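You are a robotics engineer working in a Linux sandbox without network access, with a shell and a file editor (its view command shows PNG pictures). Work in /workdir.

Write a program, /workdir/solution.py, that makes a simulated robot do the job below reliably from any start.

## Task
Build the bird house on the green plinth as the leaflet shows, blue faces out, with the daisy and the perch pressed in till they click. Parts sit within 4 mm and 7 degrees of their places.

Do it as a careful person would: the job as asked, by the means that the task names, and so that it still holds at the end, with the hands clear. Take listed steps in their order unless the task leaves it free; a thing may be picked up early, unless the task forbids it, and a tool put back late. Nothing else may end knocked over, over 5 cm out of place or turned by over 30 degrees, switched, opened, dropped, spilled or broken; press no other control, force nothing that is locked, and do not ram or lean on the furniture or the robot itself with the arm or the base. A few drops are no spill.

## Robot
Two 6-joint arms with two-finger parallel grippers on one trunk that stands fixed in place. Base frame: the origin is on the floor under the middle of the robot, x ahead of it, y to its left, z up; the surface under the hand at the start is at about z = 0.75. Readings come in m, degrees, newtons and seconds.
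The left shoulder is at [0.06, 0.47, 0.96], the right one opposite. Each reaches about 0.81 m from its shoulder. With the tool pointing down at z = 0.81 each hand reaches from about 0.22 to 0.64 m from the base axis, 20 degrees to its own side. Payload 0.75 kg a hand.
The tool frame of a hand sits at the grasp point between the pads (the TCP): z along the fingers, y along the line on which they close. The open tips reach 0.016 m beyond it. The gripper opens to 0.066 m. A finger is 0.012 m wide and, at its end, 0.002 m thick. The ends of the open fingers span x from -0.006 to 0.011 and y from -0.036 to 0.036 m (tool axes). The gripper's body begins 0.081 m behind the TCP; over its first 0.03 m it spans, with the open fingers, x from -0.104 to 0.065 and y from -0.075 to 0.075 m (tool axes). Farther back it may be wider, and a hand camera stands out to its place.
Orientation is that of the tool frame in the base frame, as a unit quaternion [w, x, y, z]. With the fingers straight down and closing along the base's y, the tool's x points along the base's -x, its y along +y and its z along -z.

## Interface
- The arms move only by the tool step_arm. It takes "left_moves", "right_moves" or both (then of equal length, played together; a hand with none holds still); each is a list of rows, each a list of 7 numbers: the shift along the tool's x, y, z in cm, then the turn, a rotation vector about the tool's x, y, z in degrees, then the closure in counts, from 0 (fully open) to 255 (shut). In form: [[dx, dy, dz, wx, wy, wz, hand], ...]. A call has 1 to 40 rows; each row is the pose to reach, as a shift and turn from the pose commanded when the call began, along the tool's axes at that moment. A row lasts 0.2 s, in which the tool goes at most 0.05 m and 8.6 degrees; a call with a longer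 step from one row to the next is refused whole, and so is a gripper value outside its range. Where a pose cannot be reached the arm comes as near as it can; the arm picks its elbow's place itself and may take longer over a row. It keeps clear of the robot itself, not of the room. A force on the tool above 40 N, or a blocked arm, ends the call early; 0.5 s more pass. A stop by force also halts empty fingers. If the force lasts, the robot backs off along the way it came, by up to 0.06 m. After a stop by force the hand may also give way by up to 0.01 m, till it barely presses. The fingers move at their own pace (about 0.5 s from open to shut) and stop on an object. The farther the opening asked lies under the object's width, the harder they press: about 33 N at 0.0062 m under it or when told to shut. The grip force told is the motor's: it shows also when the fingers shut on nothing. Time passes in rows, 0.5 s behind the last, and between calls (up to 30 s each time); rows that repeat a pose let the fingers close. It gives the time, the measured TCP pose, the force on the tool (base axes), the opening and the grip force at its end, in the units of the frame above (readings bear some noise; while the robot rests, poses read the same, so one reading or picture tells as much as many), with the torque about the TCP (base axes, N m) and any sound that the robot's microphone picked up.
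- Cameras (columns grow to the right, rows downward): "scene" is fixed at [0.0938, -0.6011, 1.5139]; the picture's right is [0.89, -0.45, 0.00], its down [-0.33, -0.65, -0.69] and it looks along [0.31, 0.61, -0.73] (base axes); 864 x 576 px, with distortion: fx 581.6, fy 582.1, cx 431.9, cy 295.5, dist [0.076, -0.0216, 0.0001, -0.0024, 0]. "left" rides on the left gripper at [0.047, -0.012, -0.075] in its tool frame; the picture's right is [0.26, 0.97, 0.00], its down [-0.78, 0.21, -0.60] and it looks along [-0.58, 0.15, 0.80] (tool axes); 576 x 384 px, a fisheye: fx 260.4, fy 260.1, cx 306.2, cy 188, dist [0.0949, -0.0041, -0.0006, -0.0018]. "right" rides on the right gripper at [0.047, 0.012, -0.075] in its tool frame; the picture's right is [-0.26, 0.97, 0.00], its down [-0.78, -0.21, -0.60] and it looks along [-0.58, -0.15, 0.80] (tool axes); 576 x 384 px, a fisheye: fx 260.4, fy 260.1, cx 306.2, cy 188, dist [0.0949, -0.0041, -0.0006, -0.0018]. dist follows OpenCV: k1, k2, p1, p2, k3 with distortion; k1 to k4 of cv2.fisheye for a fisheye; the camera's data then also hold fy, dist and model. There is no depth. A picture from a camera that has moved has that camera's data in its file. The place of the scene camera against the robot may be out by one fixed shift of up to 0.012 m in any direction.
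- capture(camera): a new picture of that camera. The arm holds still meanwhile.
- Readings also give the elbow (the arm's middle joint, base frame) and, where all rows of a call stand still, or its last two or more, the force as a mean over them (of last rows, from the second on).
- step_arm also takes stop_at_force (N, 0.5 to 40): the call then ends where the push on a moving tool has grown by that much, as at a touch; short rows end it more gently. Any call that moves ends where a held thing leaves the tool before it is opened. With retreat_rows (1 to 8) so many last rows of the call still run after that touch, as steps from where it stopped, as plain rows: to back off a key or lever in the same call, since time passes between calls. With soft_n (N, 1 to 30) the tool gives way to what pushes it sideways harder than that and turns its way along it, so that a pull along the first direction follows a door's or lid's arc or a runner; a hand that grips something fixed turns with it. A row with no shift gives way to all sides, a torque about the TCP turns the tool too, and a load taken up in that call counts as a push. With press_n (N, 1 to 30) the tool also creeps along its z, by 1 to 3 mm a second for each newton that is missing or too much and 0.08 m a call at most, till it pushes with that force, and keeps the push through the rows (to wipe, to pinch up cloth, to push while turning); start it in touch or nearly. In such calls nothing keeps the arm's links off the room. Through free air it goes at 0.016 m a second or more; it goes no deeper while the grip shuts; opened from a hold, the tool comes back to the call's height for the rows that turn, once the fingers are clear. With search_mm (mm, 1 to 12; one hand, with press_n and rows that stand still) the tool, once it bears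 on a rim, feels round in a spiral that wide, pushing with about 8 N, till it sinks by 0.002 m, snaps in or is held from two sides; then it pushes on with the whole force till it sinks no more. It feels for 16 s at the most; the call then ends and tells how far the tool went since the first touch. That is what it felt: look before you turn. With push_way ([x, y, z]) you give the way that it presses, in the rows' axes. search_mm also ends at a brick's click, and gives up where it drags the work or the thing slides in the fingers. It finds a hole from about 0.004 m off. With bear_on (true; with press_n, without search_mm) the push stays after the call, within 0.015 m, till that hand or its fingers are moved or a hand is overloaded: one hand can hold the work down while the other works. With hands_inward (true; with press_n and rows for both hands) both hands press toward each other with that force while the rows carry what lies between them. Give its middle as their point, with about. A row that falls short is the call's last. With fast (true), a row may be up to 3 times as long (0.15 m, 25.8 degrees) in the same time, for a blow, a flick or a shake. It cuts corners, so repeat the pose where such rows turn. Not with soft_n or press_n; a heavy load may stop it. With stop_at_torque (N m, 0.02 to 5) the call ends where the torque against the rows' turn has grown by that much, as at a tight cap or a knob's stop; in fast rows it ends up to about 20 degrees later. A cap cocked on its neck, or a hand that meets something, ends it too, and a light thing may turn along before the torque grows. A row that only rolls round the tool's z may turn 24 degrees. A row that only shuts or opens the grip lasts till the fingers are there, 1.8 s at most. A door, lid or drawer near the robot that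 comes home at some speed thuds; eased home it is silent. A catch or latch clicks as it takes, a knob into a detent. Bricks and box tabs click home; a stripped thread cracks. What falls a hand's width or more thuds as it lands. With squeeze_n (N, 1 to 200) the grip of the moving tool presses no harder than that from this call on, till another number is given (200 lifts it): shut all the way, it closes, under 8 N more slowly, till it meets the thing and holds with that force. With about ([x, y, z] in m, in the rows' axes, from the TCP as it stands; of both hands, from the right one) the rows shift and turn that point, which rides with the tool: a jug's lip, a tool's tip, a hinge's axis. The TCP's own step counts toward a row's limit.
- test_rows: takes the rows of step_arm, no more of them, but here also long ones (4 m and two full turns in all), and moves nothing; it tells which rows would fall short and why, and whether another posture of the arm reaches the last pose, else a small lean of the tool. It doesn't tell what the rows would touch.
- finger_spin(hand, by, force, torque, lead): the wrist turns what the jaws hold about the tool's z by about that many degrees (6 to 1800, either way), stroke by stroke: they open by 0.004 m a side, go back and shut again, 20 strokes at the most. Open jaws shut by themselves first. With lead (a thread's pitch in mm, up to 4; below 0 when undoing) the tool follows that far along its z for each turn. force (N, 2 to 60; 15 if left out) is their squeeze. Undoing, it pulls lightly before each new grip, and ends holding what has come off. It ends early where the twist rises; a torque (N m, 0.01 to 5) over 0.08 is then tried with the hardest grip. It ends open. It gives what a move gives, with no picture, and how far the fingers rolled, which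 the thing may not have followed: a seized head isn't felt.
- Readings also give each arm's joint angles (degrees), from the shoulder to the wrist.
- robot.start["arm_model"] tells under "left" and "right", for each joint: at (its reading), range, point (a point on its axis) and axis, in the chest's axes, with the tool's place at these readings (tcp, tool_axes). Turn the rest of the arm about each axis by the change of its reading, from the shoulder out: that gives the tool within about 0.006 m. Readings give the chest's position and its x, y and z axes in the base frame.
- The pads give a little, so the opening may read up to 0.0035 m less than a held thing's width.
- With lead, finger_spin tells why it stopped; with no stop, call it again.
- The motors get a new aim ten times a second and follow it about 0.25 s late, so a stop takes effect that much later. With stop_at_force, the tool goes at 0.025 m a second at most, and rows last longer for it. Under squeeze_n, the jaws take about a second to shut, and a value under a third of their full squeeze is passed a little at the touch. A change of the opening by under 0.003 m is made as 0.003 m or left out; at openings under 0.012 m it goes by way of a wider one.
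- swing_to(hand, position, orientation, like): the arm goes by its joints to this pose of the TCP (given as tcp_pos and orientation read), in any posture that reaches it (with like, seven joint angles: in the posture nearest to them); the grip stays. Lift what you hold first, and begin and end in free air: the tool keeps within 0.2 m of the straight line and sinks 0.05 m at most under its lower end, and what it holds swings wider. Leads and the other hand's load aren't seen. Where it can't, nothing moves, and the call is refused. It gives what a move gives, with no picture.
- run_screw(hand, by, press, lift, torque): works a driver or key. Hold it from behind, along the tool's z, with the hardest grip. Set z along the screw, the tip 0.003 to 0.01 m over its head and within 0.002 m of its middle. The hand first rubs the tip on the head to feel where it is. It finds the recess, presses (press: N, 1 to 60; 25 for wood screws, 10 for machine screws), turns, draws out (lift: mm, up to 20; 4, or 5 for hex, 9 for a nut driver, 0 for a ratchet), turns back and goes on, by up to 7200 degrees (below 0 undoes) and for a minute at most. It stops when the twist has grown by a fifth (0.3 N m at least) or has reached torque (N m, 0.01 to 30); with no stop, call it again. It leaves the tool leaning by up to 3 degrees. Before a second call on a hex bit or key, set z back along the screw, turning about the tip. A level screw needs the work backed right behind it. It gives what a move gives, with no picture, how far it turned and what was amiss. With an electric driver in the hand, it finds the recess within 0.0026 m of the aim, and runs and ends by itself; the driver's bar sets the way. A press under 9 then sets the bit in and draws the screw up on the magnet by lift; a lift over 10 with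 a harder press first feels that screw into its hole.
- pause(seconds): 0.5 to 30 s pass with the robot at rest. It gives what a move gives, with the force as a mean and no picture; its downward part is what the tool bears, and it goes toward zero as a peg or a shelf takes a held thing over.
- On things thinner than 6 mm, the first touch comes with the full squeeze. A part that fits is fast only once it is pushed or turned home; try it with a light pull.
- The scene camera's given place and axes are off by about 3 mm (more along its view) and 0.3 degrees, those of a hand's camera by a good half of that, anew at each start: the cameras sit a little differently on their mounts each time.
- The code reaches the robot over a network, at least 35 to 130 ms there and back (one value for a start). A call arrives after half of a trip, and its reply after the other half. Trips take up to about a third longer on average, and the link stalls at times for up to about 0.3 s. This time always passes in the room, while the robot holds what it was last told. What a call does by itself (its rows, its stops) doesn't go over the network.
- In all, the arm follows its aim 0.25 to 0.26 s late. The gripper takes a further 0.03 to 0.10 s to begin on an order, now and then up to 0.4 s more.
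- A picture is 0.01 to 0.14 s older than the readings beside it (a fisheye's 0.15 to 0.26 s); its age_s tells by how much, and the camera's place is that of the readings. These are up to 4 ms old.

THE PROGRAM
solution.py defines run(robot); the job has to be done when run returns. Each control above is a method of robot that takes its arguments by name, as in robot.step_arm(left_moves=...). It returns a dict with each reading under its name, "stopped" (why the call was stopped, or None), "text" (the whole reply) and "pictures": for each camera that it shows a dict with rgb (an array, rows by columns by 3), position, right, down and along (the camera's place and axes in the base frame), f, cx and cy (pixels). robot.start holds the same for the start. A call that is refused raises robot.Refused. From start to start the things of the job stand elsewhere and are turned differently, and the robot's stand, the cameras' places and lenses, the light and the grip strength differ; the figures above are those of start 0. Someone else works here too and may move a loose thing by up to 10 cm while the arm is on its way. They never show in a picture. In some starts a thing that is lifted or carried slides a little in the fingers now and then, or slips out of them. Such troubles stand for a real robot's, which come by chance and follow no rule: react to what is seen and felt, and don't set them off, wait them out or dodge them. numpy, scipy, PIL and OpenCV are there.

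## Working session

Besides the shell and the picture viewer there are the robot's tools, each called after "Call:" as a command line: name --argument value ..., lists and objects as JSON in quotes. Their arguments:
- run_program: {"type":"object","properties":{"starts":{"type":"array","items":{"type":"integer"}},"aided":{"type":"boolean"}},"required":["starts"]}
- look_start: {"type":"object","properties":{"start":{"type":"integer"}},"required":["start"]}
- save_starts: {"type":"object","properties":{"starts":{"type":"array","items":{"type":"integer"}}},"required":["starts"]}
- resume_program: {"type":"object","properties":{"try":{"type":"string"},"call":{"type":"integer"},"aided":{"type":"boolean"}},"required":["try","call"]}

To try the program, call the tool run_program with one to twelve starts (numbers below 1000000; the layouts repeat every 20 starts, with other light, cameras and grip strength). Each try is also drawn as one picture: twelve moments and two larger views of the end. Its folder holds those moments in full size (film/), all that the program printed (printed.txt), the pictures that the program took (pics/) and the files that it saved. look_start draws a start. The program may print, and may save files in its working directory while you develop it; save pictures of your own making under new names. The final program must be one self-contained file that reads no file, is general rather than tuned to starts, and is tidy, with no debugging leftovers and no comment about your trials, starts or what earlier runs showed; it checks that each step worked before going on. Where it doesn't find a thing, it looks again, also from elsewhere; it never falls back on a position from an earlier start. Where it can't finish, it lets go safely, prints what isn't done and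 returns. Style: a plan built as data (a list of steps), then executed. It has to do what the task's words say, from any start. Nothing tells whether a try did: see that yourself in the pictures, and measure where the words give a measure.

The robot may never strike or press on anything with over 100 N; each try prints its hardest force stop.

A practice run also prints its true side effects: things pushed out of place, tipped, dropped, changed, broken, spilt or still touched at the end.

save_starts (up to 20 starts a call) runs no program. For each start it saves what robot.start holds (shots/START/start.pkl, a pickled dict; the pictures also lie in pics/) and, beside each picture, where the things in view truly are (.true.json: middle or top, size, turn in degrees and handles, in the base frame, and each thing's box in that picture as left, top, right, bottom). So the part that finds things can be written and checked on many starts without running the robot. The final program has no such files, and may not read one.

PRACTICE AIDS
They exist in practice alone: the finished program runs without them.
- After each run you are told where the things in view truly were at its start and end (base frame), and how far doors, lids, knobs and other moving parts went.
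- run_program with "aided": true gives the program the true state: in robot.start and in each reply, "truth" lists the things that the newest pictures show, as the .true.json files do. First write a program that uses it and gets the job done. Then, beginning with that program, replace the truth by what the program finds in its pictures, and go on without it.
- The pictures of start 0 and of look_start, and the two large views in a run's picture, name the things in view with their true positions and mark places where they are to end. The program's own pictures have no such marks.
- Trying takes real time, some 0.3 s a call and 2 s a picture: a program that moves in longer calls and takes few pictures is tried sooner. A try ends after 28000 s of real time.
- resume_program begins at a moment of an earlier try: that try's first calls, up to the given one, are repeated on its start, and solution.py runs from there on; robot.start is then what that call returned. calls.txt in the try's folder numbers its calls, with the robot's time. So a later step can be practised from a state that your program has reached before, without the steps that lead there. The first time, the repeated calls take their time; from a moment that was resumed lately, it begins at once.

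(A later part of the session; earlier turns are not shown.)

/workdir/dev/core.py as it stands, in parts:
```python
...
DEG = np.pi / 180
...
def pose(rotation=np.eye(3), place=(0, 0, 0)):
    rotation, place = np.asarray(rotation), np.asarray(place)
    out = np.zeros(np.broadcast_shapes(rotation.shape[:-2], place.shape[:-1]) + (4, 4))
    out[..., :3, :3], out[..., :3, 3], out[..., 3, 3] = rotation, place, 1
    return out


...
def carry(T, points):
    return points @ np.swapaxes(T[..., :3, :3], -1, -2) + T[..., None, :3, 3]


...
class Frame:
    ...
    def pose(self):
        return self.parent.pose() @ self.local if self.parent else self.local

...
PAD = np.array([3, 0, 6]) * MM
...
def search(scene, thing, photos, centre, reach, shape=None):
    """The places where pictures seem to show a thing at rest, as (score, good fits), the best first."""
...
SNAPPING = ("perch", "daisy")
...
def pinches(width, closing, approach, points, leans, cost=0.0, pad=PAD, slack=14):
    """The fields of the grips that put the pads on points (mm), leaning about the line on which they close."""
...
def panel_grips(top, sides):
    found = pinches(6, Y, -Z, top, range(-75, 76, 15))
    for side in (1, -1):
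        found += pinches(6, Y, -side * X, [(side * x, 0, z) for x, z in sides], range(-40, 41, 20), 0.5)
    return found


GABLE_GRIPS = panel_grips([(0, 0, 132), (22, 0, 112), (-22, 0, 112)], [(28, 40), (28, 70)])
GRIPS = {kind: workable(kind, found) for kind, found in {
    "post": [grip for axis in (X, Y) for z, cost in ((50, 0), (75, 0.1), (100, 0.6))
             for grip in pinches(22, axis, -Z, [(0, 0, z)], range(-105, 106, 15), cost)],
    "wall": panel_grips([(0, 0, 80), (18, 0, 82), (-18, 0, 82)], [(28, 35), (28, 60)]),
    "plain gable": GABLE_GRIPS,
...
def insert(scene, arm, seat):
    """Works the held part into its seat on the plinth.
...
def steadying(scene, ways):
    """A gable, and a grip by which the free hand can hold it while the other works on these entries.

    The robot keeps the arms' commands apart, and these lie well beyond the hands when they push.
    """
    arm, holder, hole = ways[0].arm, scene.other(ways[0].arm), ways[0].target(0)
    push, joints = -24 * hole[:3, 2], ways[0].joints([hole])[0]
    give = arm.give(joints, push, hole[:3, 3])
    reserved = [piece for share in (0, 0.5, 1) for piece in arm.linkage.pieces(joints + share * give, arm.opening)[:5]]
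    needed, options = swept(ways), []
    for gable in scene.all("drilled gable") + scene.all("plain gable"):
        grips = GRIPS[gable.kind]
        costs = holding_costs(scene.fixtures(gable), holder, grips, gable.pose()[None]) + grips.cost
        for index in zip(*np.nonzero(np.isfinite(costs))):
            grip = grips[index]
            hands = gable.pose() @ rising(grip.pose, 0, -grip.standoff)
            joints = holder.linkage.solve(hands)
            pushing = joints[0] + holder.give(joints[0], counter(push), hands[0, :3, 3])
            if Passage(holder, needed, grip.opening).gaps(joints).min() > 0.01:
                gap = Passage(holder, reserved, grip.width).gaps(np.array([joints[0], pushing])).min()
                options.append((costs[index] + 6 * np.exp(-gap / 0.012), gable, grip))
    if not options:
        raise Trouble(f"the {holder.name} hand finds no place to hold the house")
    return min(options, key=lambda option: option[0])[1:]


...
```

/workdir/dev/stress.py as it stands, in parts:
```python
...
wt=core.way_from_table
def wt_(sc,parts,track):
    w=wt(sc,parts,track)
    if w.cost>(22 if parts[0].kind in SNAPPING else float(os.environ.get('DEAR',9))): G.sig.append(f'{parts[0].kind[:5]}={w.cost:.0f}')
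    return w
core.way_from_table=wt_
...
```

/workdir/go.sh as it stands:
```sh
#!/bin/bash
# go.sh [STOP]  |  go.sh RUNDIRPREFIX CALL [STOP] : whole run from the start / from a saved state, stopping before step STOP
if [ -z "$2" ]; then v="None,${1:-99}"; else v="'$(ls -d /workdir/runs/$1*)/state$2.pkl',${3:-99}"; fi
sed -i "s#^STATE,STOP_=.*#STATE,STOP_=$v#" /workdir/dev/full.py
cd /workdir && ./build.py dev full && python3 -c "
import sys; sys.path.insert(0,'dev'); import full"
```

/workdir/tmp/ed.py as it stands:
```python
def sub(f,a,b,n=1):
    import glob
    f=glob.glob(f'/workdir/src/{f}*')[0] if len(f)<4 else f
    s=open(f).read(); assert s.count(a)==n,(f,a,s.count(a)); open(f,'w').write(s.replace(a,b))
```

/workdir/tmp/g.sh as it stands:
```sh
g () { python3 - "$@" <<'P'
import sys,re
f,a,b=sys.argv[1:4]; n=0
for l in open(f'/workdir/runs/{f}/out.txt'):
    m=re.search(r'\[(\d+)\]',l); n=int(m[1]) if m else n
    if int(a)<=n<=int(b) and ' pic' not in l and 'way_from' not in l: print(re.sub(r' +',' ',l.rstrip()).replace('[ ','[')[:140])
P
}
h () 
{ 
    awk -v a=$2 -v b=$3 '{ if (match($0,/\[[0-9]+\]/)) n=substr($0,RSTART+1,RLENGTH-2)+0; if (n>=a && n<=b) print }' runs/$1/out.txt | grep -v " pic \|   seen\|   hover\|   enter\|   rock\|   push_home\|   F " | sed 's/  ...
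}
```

Call:
run_program --starts '[205,208,209,214,217,219]' --aided true

```text
start 205: the program ran to its end; ended at 1559 s after 812 calls; force stops 0; side effects: none; picture: runs/063_start205/film.png
truly, at the start (base frame, m): bird house plinth middle [0.406, 0.062, 0.763], turned -96.0 degrees; grooved post middle [0.368, 0.321, 0.82], turned -91.0 degrees; grooved post middle [0.448, 0.32, 0.82], turned -1.0 degrees; grooved post middle [0.367, 0.256, 0.82], turned -91.0 degrees; grooved post middle [0.447, 0.255, 0.82], turned 179.0 degrees; side wall middle [0.337, 0.441, 0.81], turned -91.0 degrees; side wall middle [0.385, 0.441, 0.81], turned -91.0 degrees; drilled gable middle [0.437, 0.44, 0.841], turned -91.0 degrees; plain gable middle [0.482, 0.44, 0.841], turned -91.0 degrees; picket fence middle [0.418, -0.333, 0.792], turned -86.0 degrees; picket fence middle [0.471, -0.329, 0.792], turned -86.0 degrees; pitched roof middle [0.421, -0.172, 0.809], turned -86.0 degrees; daisy ring middle [0.342, -0.291, 0.767], turned -86.0 degrees; perch peg middle [0.393, -0.387, 0.764], turned -25.0 degrees; parts board middle [0.406, -0.233, 0.761], turned -86.0 degrees; leaflet middle [0.65, -0.17, 0.883], turned -92.0 degrees
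truly, at the end (base frame, m): bird house plinth middle [0.368, 0.06, 0.763], turned -18.0 degrees; grooved post middle [0.435, 0.106, 0.813], turned 162.0 degrees; grooved post middle [0.309, 0.042, 0.813], turned -17.0 degrees; grooved post middle [0.404, 0.011, 0.813], turned 71.0 degrees; grooved post middle [0.34, 0.137, 0.813], turned -108.0 degrees; side wall middle [0.324, 0.091, 0.823], turned -108.0 degrees; drilled gable middle [0.357, 0.026, 0.854], turned -18.0 degrees; plain gable middle [0.388, 0.122, 0.854], turned 162.0 degrees; picket fence middle [0.398, -0.025, 0.785], turned -18.0 degrees; picket fence middle [0.292, 0.009, 0.785], turned -18.0 degrees; pitched roof middle [0.372, 0.073, 0.908], turned -18.0 degrees; perch peg middle [0.35, 0.005, 0.802], turned -19.0 degrees; art brush middle [0.29, -0.54, 0.755], turned -90.0 degrees; gel swatch tile middle [0.39, -0.45, 0.751], turned -90.0 degrees; parts board middle [0.408, 0.361, 0.765], turned -91.0 degrees; gel swatch tile middle [0.39, -0.54, 0.751], turned -90.0 degrees
truly, parts that move: thirty second key slides from 0 (shut) to 2 (open) mm: -0 at the start, -0 to -0 on the way, -0 at the end; sixty second key slides from 0 (shut) to 2 (open) mm: -0 at the start, -0 to -0 on the way, -0 at the end
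left []

start 208: the program ran to its end; ended at 1546 s after 809 calls; force stops 0; side effects: none; picture: runs/063_start208/film.png
truly, at the start (base frame, m): bird house plinth middle [0.377, 0.002, 0.763], turned -93.0 degrees; grooved post middle [0.291, 0.27, 0.82], turned -94.0 degrees; grooved post middle [0.37, 0.264, 0.82], turned -4.0 degrees; grooved post middle [0.286, 0.205, 0.82], turned -94.0 degrees; grooved post middle [0.366, 0.199, 0.82], turned 176.0 degrees; side wall middle [0.267, 0.392, 0.81], turned -94.0 degrees; side wall middle [0.315, 0.388, 0.81], turned -94.0 degrees; drilled gable middle [0.367, 0.385, 0.841], turned -94.0 degrees; plain gable middle [0.412, 0.381, 0.841], turned -94.0 degrees; picket fence middle [0.364, -0.372, 0.792], turned -86.0 degrees; picket fence middle [0.417, -0.368, 0.792], turned -86.0 degrees; pitched roof middle [0.369, -0.211, 0.809], turned -86.0 degrees; daisy ring middle [0.288, -0.328, 0.767], turned -86.0 degrees; perch peg middle [0.294, -0.396, 0.79], turned -86.0 degrees; parts board middle [0.333, 0.307, 0.765], turned -94.0 degrees; parts board middle [0.353, -0.272, 0.761], turned -86.0 degrees
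truly, at the end (base frame, m): bird house plinth middle [0.361, 0.03, 0.763], turned -19.0 degrees; grooved post middle [0.334, 0.108, 0.813], turned -109.0 degrees; grooved post middle [0.429, 0.076, 0.813], turned 161.0 degrees; grooved post middle [0.302, 0.013, 0.813], turned -18.0 degrees; grooved post middle [0.397, -0.019, 0.814], turned 72.0 degrees; drilled gable middle [0.349, -0.003, 0.854], turned -19.0 degrees; plain gable middle [0.381, 0.092, 0.854], turned 162.0 degrees; picket fence middle [0.391, -0.055, 0.785], turned -19.0 degrees; picket fence middle [0.285, -0.019, 0.785], turned -19.0 degrees; pitched roof middle [0.365, 0.044, 0.908], turned -19.0 degrees; daisy ring middle [0.346, -0.01, 0.847], turned -19.0 degrees; perch peg middle [0.341, -0.024, 0.802], turned -19.0 degrees; gel swatch tile middle [0.34, -0.5, 0.751], turned -90.0 degrees; thirty second key middle [0.507, -0.559, 0.849], slid to -0.0 (shut 0.0, open 0.002); sixty second key middle [0.507, -0.589, 0.849], slid to -0.0 (shut 0.0, open 0.002); gel swatch tile middle [0.34, -0.59, 0.751], turned -90.0 degrees
truly, parts that move: thirty second key slides from 0 (shut) to 2 (open) mm: -0 at the start, -0 to -0 on the way, -0 at the end; sixty second key slides from 0 (shut) to 2 (open) mm: -0 at the start, -0 to -0 on the way, -0 at the end; glue nozzle turns from 0 (shut) to 120 (open) degrees: 120 at the start, 120 to 120 on the way, 120 at the end
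left []

start 209: the program ran to its end; ended at 950 s after 471 calls; force stops 0; side effects: none; picture: runs/063_start209/film.png
truly, at the start (base frame, m): bird house plinth middle [0.423, 0.058, 0.763], turned -88.0 degrees; grooved post middle [0.35, 0.297, 0.82], turned -93.0 degrees; grooved post middle [0.43, 0.293, 0.82], turned -3.0 degrees; grooved post middle [0.347, 0.232, 0.82], turned -93.0 degrees; grooved post middle [0.427, 0.228, 0.82], turned 177.0 degrees; side wall middle [0.323, 0.419, 0.81], turned -93.0 degrees; side wall middle [0.371, 0.416, 0.81], turned -93.0 degrees; drilled gable middle [0.423, 0.414, 0.841], turned -93.0 degrees; plain gable middle [0.468, 0.412, 0.841], turned -93.0 degrees; picket fence middle [0.434, -0.322, 0.792], turned -91.0 degrees; picket fence middle [0.486, -0.323, 0.792], turned -91.0 degrees; pitched roof middle [0.451, -0.162, 0.809], turned -91.0 degrees; daisy ring middle [0.361, -0.273, 0.767], turned -91.0 degrees; perch peg middle [0.383, -0.318, 0.767], turned 27.0 degrees; parts board middle [0.392, 0.335, 0.765], turned -93.0 degrees; parts board middle [0.43, -0.222, 0.761], turned -91.0 degrees
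truly, at the end (base frame, m): bird house plinth middle [0.368, 0.062, 0.763], turned -17.0 degrees; grooved post middle [0.31, 0.044, 0.813], turned -17.0 degrees; grooved post middle [0.339, 0.139, 0.813], turned -107.0 degrees; grooved post middle [0.406, 0.014, 0.813], turned 72.0 degrees; grooved post middle [0.435, 0.11, 0.813], turned 163.0 degrees; side wall middle [0.325, 0.091, 0.823], turned -107.0 degrees; side wall middle [0.421, 0.063, 0.823], turned 73.0 degrees; drilled gable middle [0.423, 0.414, 0.841], turned -93.0 degrees; plain gable middle [0.588, 0.266, 0.753], turned 158.0 degrees; picket fence middle [0.434, -0.322, 0.792], turned -91.0 degrees; picket fence middle [0.486, -0.323, 0.792], turned -91.0 degrees; pitched roof middle [0.451, -0.162, 0.809], turned -91.0 degrees; daisy ring middle [0.361, -0.273, 0.767], turned -91.0 degrees; perch peg middle [0.383, -0.318, 0.767], turned 27.0 degrees; parts board middle [0.392, 0.335, 0.765], turned -93.0 degrees; art brush middle [0.29, -0.54, 0.755], turned -90.0 degrees
truly, parts that move: thirty second key slides from 0 (shut) to 2 (open) mm: -0 at the start, -0 to -0 on the way, -0 at the end; sixty second key slides from 0 (shut) to 2 (open) mm: -0 at the start, -0 to -0 on the way, -0 at the end
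fit a plain gable to the plinth: the left arm was held up: stopped in row 4 (left hand): the held thing left the tool; the commanded pose is now the measured one
fit a plain gable to the plinth: no hand can take the plain gable
fit a plain gable to the plinth: no hand can take the plain gable
fit a plain gable to the plinth: no hand can take the plain gable
fit a plain gable to the plinth: no hand can take the plain gable

start 214: the program ran to its end; ended at 1610 s after 854 calls; force stops 0; side effects: none; picture: runs/063_start214/film.png
truly, at the start (base frame, m): bird house plinth middle [0.392, -0.037, 0.763], turned -95.0 degrees; grooved post middle [0.299, 0.205, 0.82], turned -84.0 degrees; grooved post middle [0.379, 0.213, 0.82], turned 6.0 degrees; grooved post middle [0.305, 0.141, 0.82], turned -84.0 degrees; grooved post middle [0.385, 0.148, 0.82], turned -174.0 degrees; side wall middle [0.255, 0.322, 0.81], turned -84.0 degrees; side wall middle [0.303, 0.326, 0.81], turned -84.0 degrees; drilled gable middle [0.355, 0.331, 0.841], turned -84.0 degrees; plain gable middle [0.4, 0.336, 0.841], turned -84.0 degrees; picket fence middle [0.37, -0.423, 0.792], turned -90.0 degrees; picket fence middle [0.423, -0.422, 0.792], turned -90.0 degrees; pitched roof middle [0.385, -0.263, 0.809], turned -90.0 degrees; daisy ring middle [0.268, -0.323, 0.767], turned -4.0 degrees; perch peg middle [0.282, -0.417, 0.767], turned 83.0 degrees; parts board middle [0.365, -0.323, 0.761], turned -90.0 degrees; leaflet middle [0.606, -0.284, 0.883], turned -90.0 degrees
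truly, at the end (base frame, m): bird house plinth middle [0.41, -0.026, 0.763], turned -24.0 degrees; grooved post middle [0.482, 0.012, 0.813], turned 156.0 degrees; grooved post middle [0.391, 0.054, 0.813], turned -114.0 degrees; grooved post middle [0.35, -0.037, 0.813], turned -24.0 degrees; grooved post middle [0.441, -0.079, 0.814], turned 66.0 degrees; drilled gable middle [0.396, -0.059, 0.854], turned -25.0 degrees; plain gable middle [0.437, 0.033, 0.854], turned 155.0 degrees; picket fence middle [0.431, -0.114, 0.785], turned 156.0 degrees; picket fence middle [0.33, -0.067, 0.785], turned -24.0 degrees; pitched roof middle [0.417, -0.012, 0.909], turned -24.0 degrees; daisy ring middle [0.393, -0.065, 0.847], turned 156.0 degrees; perch peg middle [0.387, -0.079, 0.802], turned -25.0 degrees; gel swatch tile middle [0.34, -0.55, 0.751], turned -90.0 degrees; thirty second key middle [0.507, -0.609, 0.849], slid to -0.0 (shut 0.0, open 0.002); parts board middle [0.365, -0.323, 0.761], turned -90.0 degrees; sixty second key middle [0.507, -0.639, 0.849], slid to -0.0 (shut 0.0, open 0.002)
truly, parts that move: thirty second key slides from 0 (shut) to 2 (open) mm: -0 at the start, -0 to -0 on the way, -0 at the end; sixty second key slides from 0 (shut) to 2 (open) mm: -0 at the start, -0 to -0 on the way, -0 at the end
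left []

start 217: the program ran to its end; ended at 1622 s after 837 calls; force stops 0; side effects: none; picture: runs/063_start217/film.png
truly, at the start (base frame, m): bird house plinth middle [0.316, -0.023, 0.763], turned -91.0 degrees; grooved post middle [0.301, 0.252, 0.82], turned -93.0 degrees; grooved post middle [0.38, 0.248, 0.82], turned -3.0 degrees; grooved post middle [0.297, 0.188, 0.82], turned -93.0 degrees; grooved post middle [0.377, 0.183, 0.82], turned 177.0 degrees; side wall middle [0.274, 0.374, 0.81], turned -93.0 degrees; side wall middle [0.322, 0.372, 0.81], turned -93.0 degrees; drilled gable middle [0.374, 0.369, 0.841], turned -93.0 degrees; plain gable middle [0.42, 0.367, 0.841], turned -93.0 degrees; picket fence middle [0.37, -0.385, 0.792], turned -90.0 degrees; picket fence middle [0.423, -0.385, 0.792], turned -90.0 degrees; pitched roof middle [0.385, -0.225, 0.809], turned -90.0 degrees; daisy ring middle [0.297, -0.337, 0.767], turned -90.0 degrees; perch peg middle [0.45, -0.393, 0.767], turned 175.0 degrees; parts board middle [0.365, -0.285, 0.761], turned -90.0 degrees; leaflet middle [0.589, -0.15, 0.883], turned -90.0 degrees
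truly, at the end (base frame, m): bird house plinth middle [0.352, 0.025, 0.763], turned -5.0 degrees; grooved post middle [0.408, 0.086, 0.813], turned 175.0 degrees; grooved post middle [0.308, 0.095, 0.813], turned -95.0 degrees; grooved post middle [0.399, -0.014, 0.813], turned 85.0 degrees; grooved post middle [0.299, -0.005, 0.813], turned -4.0 degrees; side wall middle [0.303, 0.046, 0.823], turned -95.0 degrees; drilled gable middle [0.35, -0.01, 0.854], turned -6.0 degrees; plain gable middle [0.359, 0.091, 0.854], turned 175.0 degrees; picket fence middle [0.401, -0.051, 0.785], turned 175.0 degrees; picket fence middle [0.29, -0.04, 0.785], turned -5.0 degrees; pitched roof middle [0.354, 0.039, 0.908], turned -5.0 degrees; daisy ring middle [0.349, -0.017, 0.847], turned 174.0 degrees; perch peg middle [0.347, -0.033, 0.801], turned -178.0 degrees; gel swatch tile middle [0.34, -0.5, 0.751], turned -90.0 degrees; thirty second key middle [0.507, -0.559, 0.849], slid to -0.0 (shut 0.0, open 0.002); gel swatch tile middle [0.34, -0.59, 0.751], turned -90.0 degrees
truly, parts that move: thirty second key slides from 0 (shut) to 2 (open) mm: -0 at the start, -0 to -0 on the way, -0 at the end; sixty second key slides from 0 (shut) to 2 (open) mm: -0 at the start, -0 to -0 on the way, -0 at the end
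left []

start 219: the program ran to its end; ended at 2107 s after 1097 calls; force stops 0; side effects: none; picture: runs/063_start219/film.png
truly, at the start (base frame, m): bird house plinth middle [0.367, 0.108, 0.763], turned -94.0 degrees; grooved post middle [0.325, 0.364, 0.82], turned -77.0 degrees; grooved post middle [0.403, 0.382, 0.82], turned 13.0 degrees; grooved post middle [0.34, 0.301, 0.82], turned -77.0 degrees; grooved post middle [0.417, 0.319, 0.82], turned -167.0 degrees; side wall middle [0.266, 0.474, 0.81], turned -77.0 degrees; side wall middle [0.313, 0.484, 0.81], turned -77.0 degrees; drilled gable middle [0.364, 0.496, 0.841], turned -77.0 degrees; plain gable middle [0.408, 0.507, 0.841], turned -77.0 degrees; picket fence middle [0.359, -0.261, 0.792], turned -90.0 degrees; picket fence middle [0.412, -0.261, 0.792], turned -90.0 degrees; pitched roof middle [0.374, -0.101, 0.809], turned -90.0 degrees; daisy ring middle [0.286, -0.213, 0.767], turned -90.0 degrees; perch peg middle [0.268, -0.293, 0.767], turned 24.0 degrees; parts board middle [0.354, -0.161, 0.761], turned -90.0 degrees; leaflet middle [0.607, -0.135, 0.883], turned -89.0 degrees
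truly, at the end (base frame, m): bird house plinth middle [0.419, 0.142, 0.763], turned -46.0 degrees; grooved post middle [0.432, 0.224, 0.813], turned -136.0 degrees; grooved post middle [0.36, 0.155, 0.813], turned -46.0 degrees; grooved post middle [0.501, 0.151, 0.813], turned 134.0 degrees; grooved post middle [0.428, 0.082, 0.813], turned 43.0 degrees; side wall middle [0.465, 0.117, 0.823], turned 44.0 degrees; drilled gable middle [0.394, 0.118, 0.854], turned -47.0 degrees; picket fence middle [0.329, 0.134, 0.785], turned 133.0 degrees; picket fence middle [0.407, 0.053, 0.785], turned -47.0 degrees; pitched roof middle [0.431, 0.152, 0.908], turned -47.0 degrees; daisy ring middle [0.39, 0.113, 0.847], turned -47.0 degrees; perch peg middle [0.378, 0.102, 0.802], turned -47.0 degrees; parts board middle [0.355, 0.412, 0.765], turned -77.0 degrees; thirty second key middle [0.507, -0.459, 0.849], slid to -0.0 (shut 0.0, open 0.002); sixty second key middle [0.507, -0.489, 0.849], slid to -0.0 (shut 0.0, open 0.002); gel swatch tile middle [0.34, -0.49, 0.751], turned -90.0 degrees
truly, parts that move: thirty second key slides from 0 (shut) to 2 (open) mm: -0 at the start, -0 to -0 on the way, -0 at the end; sixty second key slides from 0 (shut) to 2 (open) mm: -0 at the start, -0 to -0 on the way, -0 at the end
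fit a perch to the drilled gable: the perch slipped out of the fingers
fit a daisy to the drilled gable: the daisy does not click in
left []
```

```bash
cd /workdir; . tmp/g.sh; awk '/step 8 /{f=1} f' runs/063_start209/out.txt | sed 's/  */ /g' | cut -c1-170 | head -16; grep -n "def draw_panel\|def draw_gable\|def draw_wall\|GABLE\|\"wall\"" src/20*; sed -n '/^def draw_plinth/,$p' src/20* | head -110
```

```text
=== [408] 862s step 8 fit a plain gable to the plinth cpu 171
 [408] 863s way_from_table (0s) 1.2 left 15deg@[ 0. 0. 132.]w6 > None
[414] l pic leftbo:183/0.72 plaing:57/0.99 drille:136/0.70
[417] l pic leftbo:159/0.78 plaing:69/0.93 drille:155/0.87
[423] l pic plaing:88/0.63 leftbo:144/0.76 drille:140/0.87
[428] r pic plaing:193/0.88 leftbo:232/0.95 drille:165/0.94
[428] l pic plaing:58/0.93 leftbo:145/0.77 drille:138/0.91
 [428] 889s check_hold (8s) [ 0.87 0.03 -16.42]mm [0.04 0.06 0.02]deg
 [428] 889s pick_up (26s) [ 0.87 0.03 -16.42]mm [0.04 0.06 0.02]deg w4.9
 [428] 889s way_from_hand (0s) 0.5 left 15deg@[ -1. 0. 148.]w6 > None
[431] >>> heard: thud
[431] >>> stopped in row 4 (left hand): the held thing left the tool; the commanded pose is now the measured one
!!! [433] 897s the left arm was held up: stopped in row 4 (left hand): the held thing left the tool; the commanded pose is now the measured one
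 [433] 897s recover
[440] l pic plinth:130/0.93 plaing:61/0.48!0.2 leftbo:321/0.88 post:73/0.94 post:31/0.88 post:23/0.82 post:27/0.98 wall:55/0.84 wall:30/0.84 drille:42/0.97
[443] l pic plinth:52/0.94 plaing:118/0.34!0.6 roof:21/1.00 leftbo:181/0.93 post:46/0.86 post:59/0.86 post:51/0.78 wall:54/0.84 wall:61/0.56 drille:91/0.79 rightb:31/0.93
166:def draw_wall():
172:def draw_gable(holes, stripes):
249:    "wall": draw_wall(),
def draw_plinth():
    sockets = [rectangle(*at, 22.3, 22.3) for at in SOCKETS] + [rectangle(*at, 60.4, 6.4) for at in SLOTS]
    return Shape(14).prism(PLINTH_OUTLINE, 0, 26, GREEN, sockets=sockets)


def draw_leaflet():
    leaflet = Shape(30).prism(rectangle(0, 148.5, 420, 297), -3, 0, WHITE, shift(-96 * Y) @ turn(X, 63 * DEG))
    return leaflet.solid(np.array([(x, y, z) for x in (-210, 210) for y, z in ((-104, 0), (96, 0), (38, 258))]))


def draw_lamp():
    """The lamp is known by its display and its two keys."""
    def rounded(width, depth, radius):
        corners = rectangle(0, 0, width - 2 * radius, depth - 2 * radius)
        return np.concatenate([arc(*at, radius, 90 * i + np.arange(180, 271, 30)) for i, at in enumerate(corners)])

    marks = [rectangle(0, -8, 30, 16), circle(-15, -43, 9.3, 12), circle(15, -43, 9.3, 12)]
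    lamp = Shape(30).solid(np.r_[level(rounded(224, 196, 45), 0), level(rounded(216, 192, 45), 70),
                                 level(rounded(184, 170, 35), 99)])
    for mark in marks:
        for a, b in zip(mark, np.roll(mark, -1, 0)):
            lamp.edge(SAME, [*a, 99], [*b, 99], Z, Z)
        lamp.spot(SAME, level(0.3 * mark.mean(0) + 0.7 * mark, 99), Z, BLACK)
    lamp.spot(SAME, level(circle(0, -30, 45, 24), 99), Z, WHITE)
    return lamp


SHAPES = {name: shape.done() for name, shape in {
    "plinth": draw_plinth(),
    "post": draw_post(),
    "wall": draw_wall(),
    "plain gable": draw_gable([], (-26, -8.7, 8.7, 26)),
    "drilled gable": draw_gable([circle(0, 70, 13.7), circle(0, 25, 4.4, 12)], (-26, 26)),
    "fence": draw_fence(),
    "daisy": draw_daisy(),
    "perch": draw_perch(),
    "roof": draw_roof(),
    "leaflet": draw_leaflet(),
    "lamp": draw_lamp(),
    **dict(zip(("left board", "right board"), draw_boards())),
}.items()}
```

```bash
cd /workdir; sed -n 160,185p src/20*; python - <<'E'
import glob,re,numpy as np
tot=0
for d in sorted(glob.glob('runs/0[4-9]*_start*')):
    try: L=open(d+'/out.txt').read().split('\n')
    except: continue
    if d[5:8] in('050','055','044','045','047') or int(d[5:8])<41: continue
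    step='?';out=[];first=False; tot+=1
    for l in L:
        m=re.search(r'=== \[\d+\] \d+s step (\d+)',l)
        if m: step=m[1]
        m=re.search(r'\[(\d+)\] \d+s (pick_up|hand_over) \(\d+s\) \[(.*?)\]mm \[(.*?)\]deg',l)
        if m:
            v=np.array(m[3].split(),float); first=True
            if np.linalg.norm(v)>4.5: out.append(f's{step}{m[2][0]}:{np.linalg.norm(v):.0f}')
        m=re.search(r'seen .*slip \[(.*?)\]\[(.*?)\]',l)
        if m and first:
            v=np.array(m[1].split(),float); a=np.array(m[2].split(),float); first=False
            if np.linalg.norm(v)>3.5 or np.linalg.norm(a)>7: out.append(f's{step}c:{np.linalg.norm(v):.0f}/{np.linalg.norm(a):.0f}d')
        if 'left the tool' in l and '>>>' in l or 'slipped' in l and '!!!' in l: out.append(f's{step}DROP')
    if out: print(d[5:8],d.split('start')[1],' '.join(out)[:150])
print(tot)
E
```

```text
               (3.6, 11), (3.6, 6), (-3.6, 6), (-3.6, 11), (-11, 11)]
    pieces = [rectangle(-2.5, -2.5, 17, 17), rectangle(0, -7.3, 22, 7.4),
              rectangle(-7.3, 0, 7.4, 22), rectangle(7.3, 7.3, 7.4, 7.4)]
    return Shape().prism(outline, 0, 115, WHITE, pieces=pieces)


def draw_wall():
    outline = mirrored([(40, 0), (43, 3), (43, 92), (40, 95)])
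    stripes = [((x, 2), (x, 93)) for x in (-26, -8.7, 8.7, 26)]
    return Shape().prism(outline, -3, 3, WOOD, UPRIGHT, top=BLUE, stripes=stripes)


def draw_gable(holes, stripes):
    outline = mirrored([(43, 0), (43, 95), (61, 95), (0, 156)])
    pieces = [rectangle(0, 50, 86, 100), mirrored([(61, 95), (0, 156)])]
    return Shape().prism(outline, -3, 3, WOOD, UPRIGHT, top=BLUE, pieces=pieces, holes=holes,
                         stripes=[((x, 2), (x, 150 - abs(x))) for x in stripes])


def draw_fence():
    outline = mirrored([(30, 0), (30, 54), (24, 60), (18, 54), (18, 47), (14, 47), (14, 54),
                        (8, 60), (2, 54), (2, 47)])
    picket = mirrored([(6, 0), (6, 54), (0, 60)])
    pieces = [rectangle(0, 23.5, 60, 47)] + [picket + [x, 0] for x in (-24, -8, 8, 24)]
    return Shape(6).prism(outline, -3, 3, WHITE, UPRIGHT, pieces=pieces,
                          holes=[rectangle(x, 33.5, 4, 15) for x in (-16, 0, 16)])
041 5 s2p:8 s4p:6 s9p:13
041 7 s11c:6/1d
042 26 s9p:5
042 31 s10p:8
042 33 s7p:12 s9p:12
046 55 s8p:10 s8h:9
046 56 s10p:5
046 58 s3p:5
048 60 s10c:2/9d
048 63 s9p:13 s13c:4/1d
048 64 s10p:7
048 75 s12p:10
049 61 s5p:5
049 68 s4p:6 s8p:5 s14DROP
049 95 s2p:7 s9c:4/1d
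051 81 s2p:17 s6DROP s6DROP
051 83 s6DROP s6c:5/15d s6DROP
051 87 s6DROP s6DROP s10DROP s11DROP s12DROP s12DROP s14DROP
051 89 s6DROP s6DROP s10DROP s11DROP s12DROP s12DROP s14DROP
051 97 s2DROP s6DROP s6DROP s10DROP s10p:5 s11DROP s12DROP s12DROP s14DROP
051 99 s5p:5 s6DROP s6DROP s9c:6/2d s10DROP
053 121 s5p:5 s8p:6 s8c:13/2d s11c:5/1d
053 124 s14DROP
053 135 s13c:4/1d
053 139 s6p:5 s8p:8 s9c:5/2d s13c:6/2d
057 161 s5p:8 s8p:14 s14c:5/2d
057 173 s12c:5/2d s13c:4/0d
058 175 s10DROP
058 179 s7c:4/0d s9c:5/1d
058 197 s5p:10 s5c:9/6d s6c:11/3d s9p:16 s12c:6/7d s14c:4/0d
058 198 s7h:6 s9c:13/1d s14p:21
062 200 s7p:15
062 202 s7c:4/3d s9c:9/0d s13c:5/3d
062 206 s2p:13 s6c:5/0d
062 218 s4p:9 s7p:21 s7h:7
063 208 s6c:6/1d s12c:7/1d s13c:7/6d
063 209 s7c:5/1d s8p:16 s8DROP
063 214 s3p:5
063 219 s10DROP s10DROP
70
```

```bash
cd /workdir; sed -n '/^def draw_roof/,/^def draw_b/p' src/20* | head -24; python - <<'E'
import glob,re,collections
C=collections.Counter()
for d in sorted(glob.glob('runs/0[5-9]*_start*')):
    if int(d[5:8])<57: continue
    try: L=open(d+'/out.txt').read().split('\n')
    except: continue
    for l in L:
        m=re.search(r'=== \[\d+\] \d+s step (\d+)',l)
        if m: step=int(m[1])
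        m=re.search(r'way_from_table \(\d+s\) \S+ (\w+) (\d+)deg@\[(.*?)\]w\d+ > (\w+)',l)
        if m and (2<=step<=9 or step==14):
            v=[round(float(x)) for x in m[3].split()]; k={2:'post',3:'post',4:'post',5:'post',6:'wall',7:'wall',8:'gable',9:'gable',14:'roof'}[step]
            C[k,abs(v[0])//5*5 if k!='roof' else abs(v[1])//5*5,round(v[2]/5)*5,int(m[2]),m[4]!='None']+=1
for k in('post','wall','gable','roof'): print(k,' '.join(f'x{a[1]}z{a[2]}/{a[3]}{"h"*a[4]}:{n}' for a,n in sorted(C.items()) if a[0]==k))
E
. tmp/g.sh; h 058_start198 850 2000 | grep -A6 "step 14"
```

```text
def draw_roof():
    slope = np.array([(74.5, 0.5), (78, 4), (0, 82), (0, 75)])
    shape = Shape(10).prism(mirrored([(0, 75), (74.5, 0.5), (78, 4), (0, 82)]), -74, 74, RED, UPRIGHT,
                            pieces=[slope, slope * [-1, 1]])
    return shape.prism(rectangle(0, 88, 14, 24), -76, 76, WHITE, UPRIGHT)


def draw_boards():
post x0z50/30:1 x0z50/60h:1 x0z75/0:34 x0z75/15:53 x0z75/30:10 x0z75/45:3 x0z100/15:1 x0z100/15h:1 x0z100/30:10 x0z100/45:1
wall x0z80/0:22 x0z80/15:5 x0z80/30:13 x0z80/45:1 x15z80/15:1 x15z80/15h:2 x15z80/30:5 x15z80/45h:2 x15z80/75h:1 x25z60/50h:4
gable x0z130/15:25 x0z130/30:18 x0z130/45:3 x20z110/30:3 x20z110/45:4 x20z110/60:2
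roof x0z90/15:10 x0z90/30:11 x0z90/45:3 x20z90/45:2
=== [897] 1372s step 14 fit a roof to the plinth cpu 240
 [897] 1372s way_from_table (0s) 0.6 right 15deg@[0. 0. 89.]w14 > None
 [914] 1389s check_hold (7s) [0.53 0.95 -21.35]mm [0.29 -0.17 -0.02]deg
 [914] 1389s pick_up (16s) [0.53 0.95 -21.35]mm [0.29 -0.17 -0.02]deg w13.2
 [914] 1389s way_from_hand (0s) 0.2 right 15deg@[-0. -0. 110.]w14 > None
 final 0.8mm 0.3deg 
LEFT []
```

```bash
cd /workdir; python - <<'E'
import sys; sys.path.insert(0,'tmp')
from ed import sub
sub('76','''    found = pinches(6, Y, -Z, top, range(-75, 76, 15))
''','''    """A panel may slide down in the fingers, so a grip from the top is the better the deeper it is."""
    found = [grip for deeper, cost in ((0, 2.0), (8, 0.8), (16, 0))
             for grip in pinches(6, Y, -Z, [(x, 0, z - deeper) for x, z in top], range(-75, 76, 15), cost)]
''')
sub('76','panel_grips([(0, 0, 132), (22, 0, 112), (-22, 0, 112)], [(28, 40), (28, 70)])','panel_grips([(0, 130), (22, 114), (-22, 114)], [(28, 40), (28, 70)])')
sub('76','panel_grips([(0, 0, 80), (18, 0, 82), (-18, 0, 82)], [(28, 35), (28, 60)])','panel_grips([(0, 80), (18, 82), (-18, 82)], [(28, 35), (28, 60)])')
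sub('76','((50, 0), (75, 0.1), (100, 0.6))','((50, 0), (75, 0.1), (88, 0.6), (100, 2))')
sub('82','gable.pose()[None]) + grips.cost','gable.pose()[None])')
s=open('dev/stress.py').read()
s=s.replace("    w=wt(sc,parts,track)\n","    w=wt(sc,parts,track)\n    if os.environ.get('GRIPS') and w.part and w.part.kind not in SNAPPING: p=carry(w.grip.pose,PAD[None])[0]*1e3; G.sig.append(f'{w.part.kind[0]}{p[2]:.0f}/{np.arccos(-w.grip.pose[2,2])/DEG:.0f}')\n")
open('dev/stress.py','w').write(s)
E
./go.sh; export OMP_NUM_THREADS=1; (UPTO=10 GRIPS=1 python dev/stress.py 5018,5000,5015,5013,5001 > tmp/s_a.txt 2>&1 &) ; (UPTO=10 GRIPS=1 python dev/stress.py 5004,5006,5019,5003,5008 > tmp/s_b.txt 2>&1 &);  . tmp/g.sh; awk '/step 10 /{f=1} /step 12 /{f=0} f' runs/063_start219/out.txt | grep -v " pic " | sed 's/  */ /g;s/\[ /[/g' | cut -c1-118 | grep -v "hover\| F [0-9] \| F 1[258] \| F 2[14] " | head -90
```

```text
2614 lines
=== [485] 966s step 10 fit a perch to the drilled gable cpu 171
 [485] 973s way_from_table (6s) 17.8 right 60deg@[0. 5. 44.]w16 > None
 [499] 993s pick_up (20s) [-0.56 -1.61 0.02]mm [-1.69 0.47 -0.03]deg w14.1
 [499] 999s way_from_hand (7s) 14.0 right 58deg@[0. 5. 44.]w16 > None
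[505] seen slip [0.3 -0.1 -1. ][-0.2 0.8 -0.3] plinth [0.2 0.3 -0. ] [-0.23 0.88 0.89]mm [0.05 -0.01 0.14]deg
[509] seen slip [0.1 -0. -0.1][-0.2 -0.6 -0.3] plinth [-0.2 0.1 -0. ] [-0.07 0.91 0.85]mm [0.13 -0.08 0.11]deg
 steady plain gable 30deg@[0. 0. 132.]w6
[527] seen [-0.1 -1.2 3.5][-12.2 -3.1 0.2] slip [0.1 -0. -0. ][-0. -0.2 -0.1] plinth [0.2 -0. -0. ] [-0.17 0.9 0.86]mm
[537] enter [-6.5 -0. -2.3][-0.1 0.4 -0.1]
[542] seen [-0.5 0.3 -0.8][4.5 -4.5 -2.1] slip [1.2 -0.1 -0.8][2.3 -5.1 3.7] plinth [0.4 -0. 0.1] [-1.06 1.04 5.7 ]mm 
[553] enter [4.5 -1. -1.5][-0.8 -0.4 0.4]
[567] >>> stopped in row 4 (right hand): the held thing left the tool; the commanded pose is now the measured one
!!! [570] 1154s the perch slipped out of the fingers
 [570] 1154s recover
 [587] 1179s is_there (19s) perch False
 [587] 1179s hunt perch [406. 82. 820.]
[596] search perch 5s [(8.6, 2, [385.0, 67.0, 784.0]), (2.7, 1, [494.0, 61.0, 762.0])]
[605] search perch 4s [(13.9, 3, [386.0, 67.0, 784.0])]
 [605] 1214s hunt (35s) [386. 67. 784.]
=== [605] 1214s step 9 fit a drilled gable to the plinth cpu 212
 [614] 1226s is_there (12s) drilled gable True
 final 1.6mm 0.8deg 
=== [614] 1226s step 10 fit a perch to the drilled gable cpu 214
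 [614] 1228s way_from_table (2s) 4.9 right 50deg@[0. 4. 29.]w11 > None
 [628] 1244s pick_up (16s) [0.05 -0.39 0.95]mm [-0.54 0.03 0.01]deg w9.7
 [628] 1244s way_from_hand (0s) 2.4 right 49deg@[-0. 5. 29.]w11 > None
[633] seen [-1.2 -3.4 19.1][-12.1 0.1 29.8] slip [-0. -0. -0.1][0. -0.4 0. ] plinth [0.4 0.8 0.2] [0.75 0.14 1.33]mm [
[637] seen [-1.4 -3. 19.2][-12.1 0. 29.8] slip [0.1 0. -0.3][0. -0.2 0. ] plinth [-0. -0. 0.] [0.73 -0.03 1.43]mm [0.1
 steady plain gable 60deg@[22. 0. 112.]w6
[653] seen [-0.9 -1.2 3.7][-12. 3.2 -0.3] slip [-0. -0. -0.][-0. -0.2 -0. ] plinth [-0. 0. -0.] [0.71 0.01 1.36]mm [0.
[664] enter [1.8 2.3 -4.4][-0. -0.5 -0.1]
[670] >>> heard: snap
[682] seen [0.1 -0.2 -4.9][0.2 -0.2 0.3] slip [0.2 -0. -0.1][0.2 0. -0.2] plinth [0.9 -0.1 0.2] [0.61 0. 0.94]mm [0.28
 final 0.2mm 0.3deg 
=== [682] 1348s step 11 fit a daisy to the drilled gable cpu 226
 [682] 1348s way_from_table (0s) 8.6 right 20deg@[2. -1. 19.]w49 > None
 [696] 1365s pick_up (17s) [0.09 -0.12 -0.86]mm [-0.07 -0.09 0.02]deg w46.8
 [696] 1365s way_from_hand (0s) 7.0 right 20deg@[2. -1. 20.]w49 > None
[703] seen slip [0.1 0. -0. ][-0. -0.3 0. ] plinth [-0.2 -0.1 -0. ] [0.55 0.32 0.64]mm [0.3 -0.03 -0.04]deg
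[707] seen slip [0. 0. 0.][0.1 -0. 0. ] plinth [0. 0.2 0. ] [0.48 0.23 0.6 ]mm [0.34 -0.06 -0.03]deg
 steady plain gable 15deg@[0. 0. 132.]w6
[725] seen [-1.4 2.8 3.2][5.3 5.3 -0.3] slip [-0. 0. 0.][0. 0. -0.1] plinth [0.3 -0.1 -0.1] [0.49 0.52 0.6 ]mm [0.88 -
[733] enter [5.7 -2.3 -4.7][0.1 -0.5 -0. ]
[738] seen [1.7 -1.2 -4. ][-0.4 -0.3 -0.5] slip [-0. -0. 0.1][-0. 0. -0.] plinth [-0.1 -1.1 0. ] [-0.59 0.6 4.99]mm [0
[749] enter [5.7 -0.2 -3.2][0.1 -0.3 0.2]
[765] F 27 [4.8 -2.6 -10.7][0. -0.3 -0.4] [1. -2. 29.] [13. -19. -14.] [510.2 -773. -471. ]
[767] F 30 [4.8 -4.4 -14. ][-0.1 -0.4 -0.8] [1. -1. 29.] [14. -21. -15.] [509.9 -773.1 -470.8]
[769] F 10 [3.7 -7.2 -17.8][-0.2 -0.5 -0. ] [1. -7. 25.] [10. -18. -8.] [510.4 -772.9 -475.4]
[774] seen [4.8 -5. -0.3][-2.8 -3.5 -1.8] slip [2.9 0. -6.8][-0. -2.5 0.4] plinth [1. -2.4 0.9] [-0.53 0.34 5.52]mm [-
[784] enter [8.5 1.2 -1.2][0.4 -0.7 0.2]
[793] seen [12.7 -0.7 1.1][-0.6 -1.4 1. ] slip [0.1 0. -0.2][0. -0.4 -0. ] plinth [0.4 0.3 0.5] [-0.67 0.23 2.33]mm [-
[797] seen [14.4 -1.8 1.1][-0.8 -3.4 1.4] slip [0.1 0. -0.4][0.1 -1.7 -0.1] plinth [0.1 -0.3 -0.2] [-0.78 -0.05 1.22]m
 steady plain gable 30deg@[22. 0. 112.]w6
[812] seen [0. 2.2 0.5][6.7 6.1 0.2] slip [0. 0. -0.][0. 0. 0.] plinth [0.3 -0.3 -0.1] [-0.83 -0.09 1.1 ]mm [0.29 -0.2
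[821] enter [6.8 -1.4 -4.4][0.2 -0.7 0.4]
[826] seen [0.3 0.1 -0.2][-1.4 -2.5 -1.6] slip [0. -0. 0.1][-0. -0. 0.] plinth [0.1 -1.8 -0.2] [-0.92 -0.54 6.78]mm [-
[836] enter [8. 0.8 -1.3][0.1 -0.5 0. ]
[841] seen [10.8 -2.5 -0.5][-0.2 0.1 -0.3] slip [0.2 -0. -0. ][-0.1 -0. 0.1] plinth [0.1 -0.2 0.2] [-0.86 -0.47 2.91]m
[852] enter [7.8 1. -1.7][0.1 -0.4 0.3]
!!! [856] 1747s the daisy does not click in
 [856] 1747s recover
=== [856] 1747s step 11 fit a daisy to the drilled gable cpu 256
 [856] 1748s way_from_hand (1s) 16.1 right 25deg@[3. -1. 12.]w49 > 160deg@[0. 1. 2.]w49
 [875] 1775s hand_over (25s) [-0.25 -0.23 0.5 ]mm [-0.05 -0.08 -0.04]deg w46.8
 [875] 1776s way_from_hand (1s) 15.2 left 160deg@[1. 1. 2.]w49 > 60deg@[4. -1. 18.]w49
 [892] 1799s hand_over (23s) [-0.03 0.09 0.18]mm [0.34 0.11 0.06]deg w46.8
 [892] 1799s way_from_hand (0s) 11.4 right 60deg@[4. -1. 18.]w49 > None
[898] seen [-13. 5.6 19.4][0.8 10.3 -88.4] slip [-0. -0. -0.2][-0.1 -0. -0.1] plinth [-0.3 0. -0. ] [-0.6 0.36 1.52]mm
[902] seen [-12.4 4.6 18.9][1. 10.3 -88.4] slip [0.1 0. -0.2][0.1 -0.1 0. ] plinth [-0.1 0.2 -0. ] [-0.62 0.49 1.19]mm
 steady plain gable 15deg@[0. 0. 132.]w6
[919] seen [-0.4 0.9 2.7][-4.9 5.1 0.1] slip [-0.1 -0. 0. ][0. -0.1 -0. ] plinth [0.1 -0.4 0.1] [-0.63 0.54 1.12]mm [0
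[929] enter [0.2 4.4 -5.5][0.3 -0. -0.3]
[939] >>> heard: snap
[951] seen [0.5 0.1 -5. ][-0.4 0. -1.9] slip [-0.3 -0.4 0.4][-0.3 0.1 -0.2] plinth [0.5 -1.3 -0. ] [-0.59 0.38 0.87]mm
 final 0.4mm 0.4deg 
```

```bash
cd /workdir; cat tmp/s_a.txt | tail -40; echo ----; cat tmp/s_b.txt | tail -40; awk 'length>120' src/*; ps aux | grep stress | head
```

```text
----
agent    18912  0.0  0.0   4320  2652 ?        S    20:51   0:00 grep stress
```

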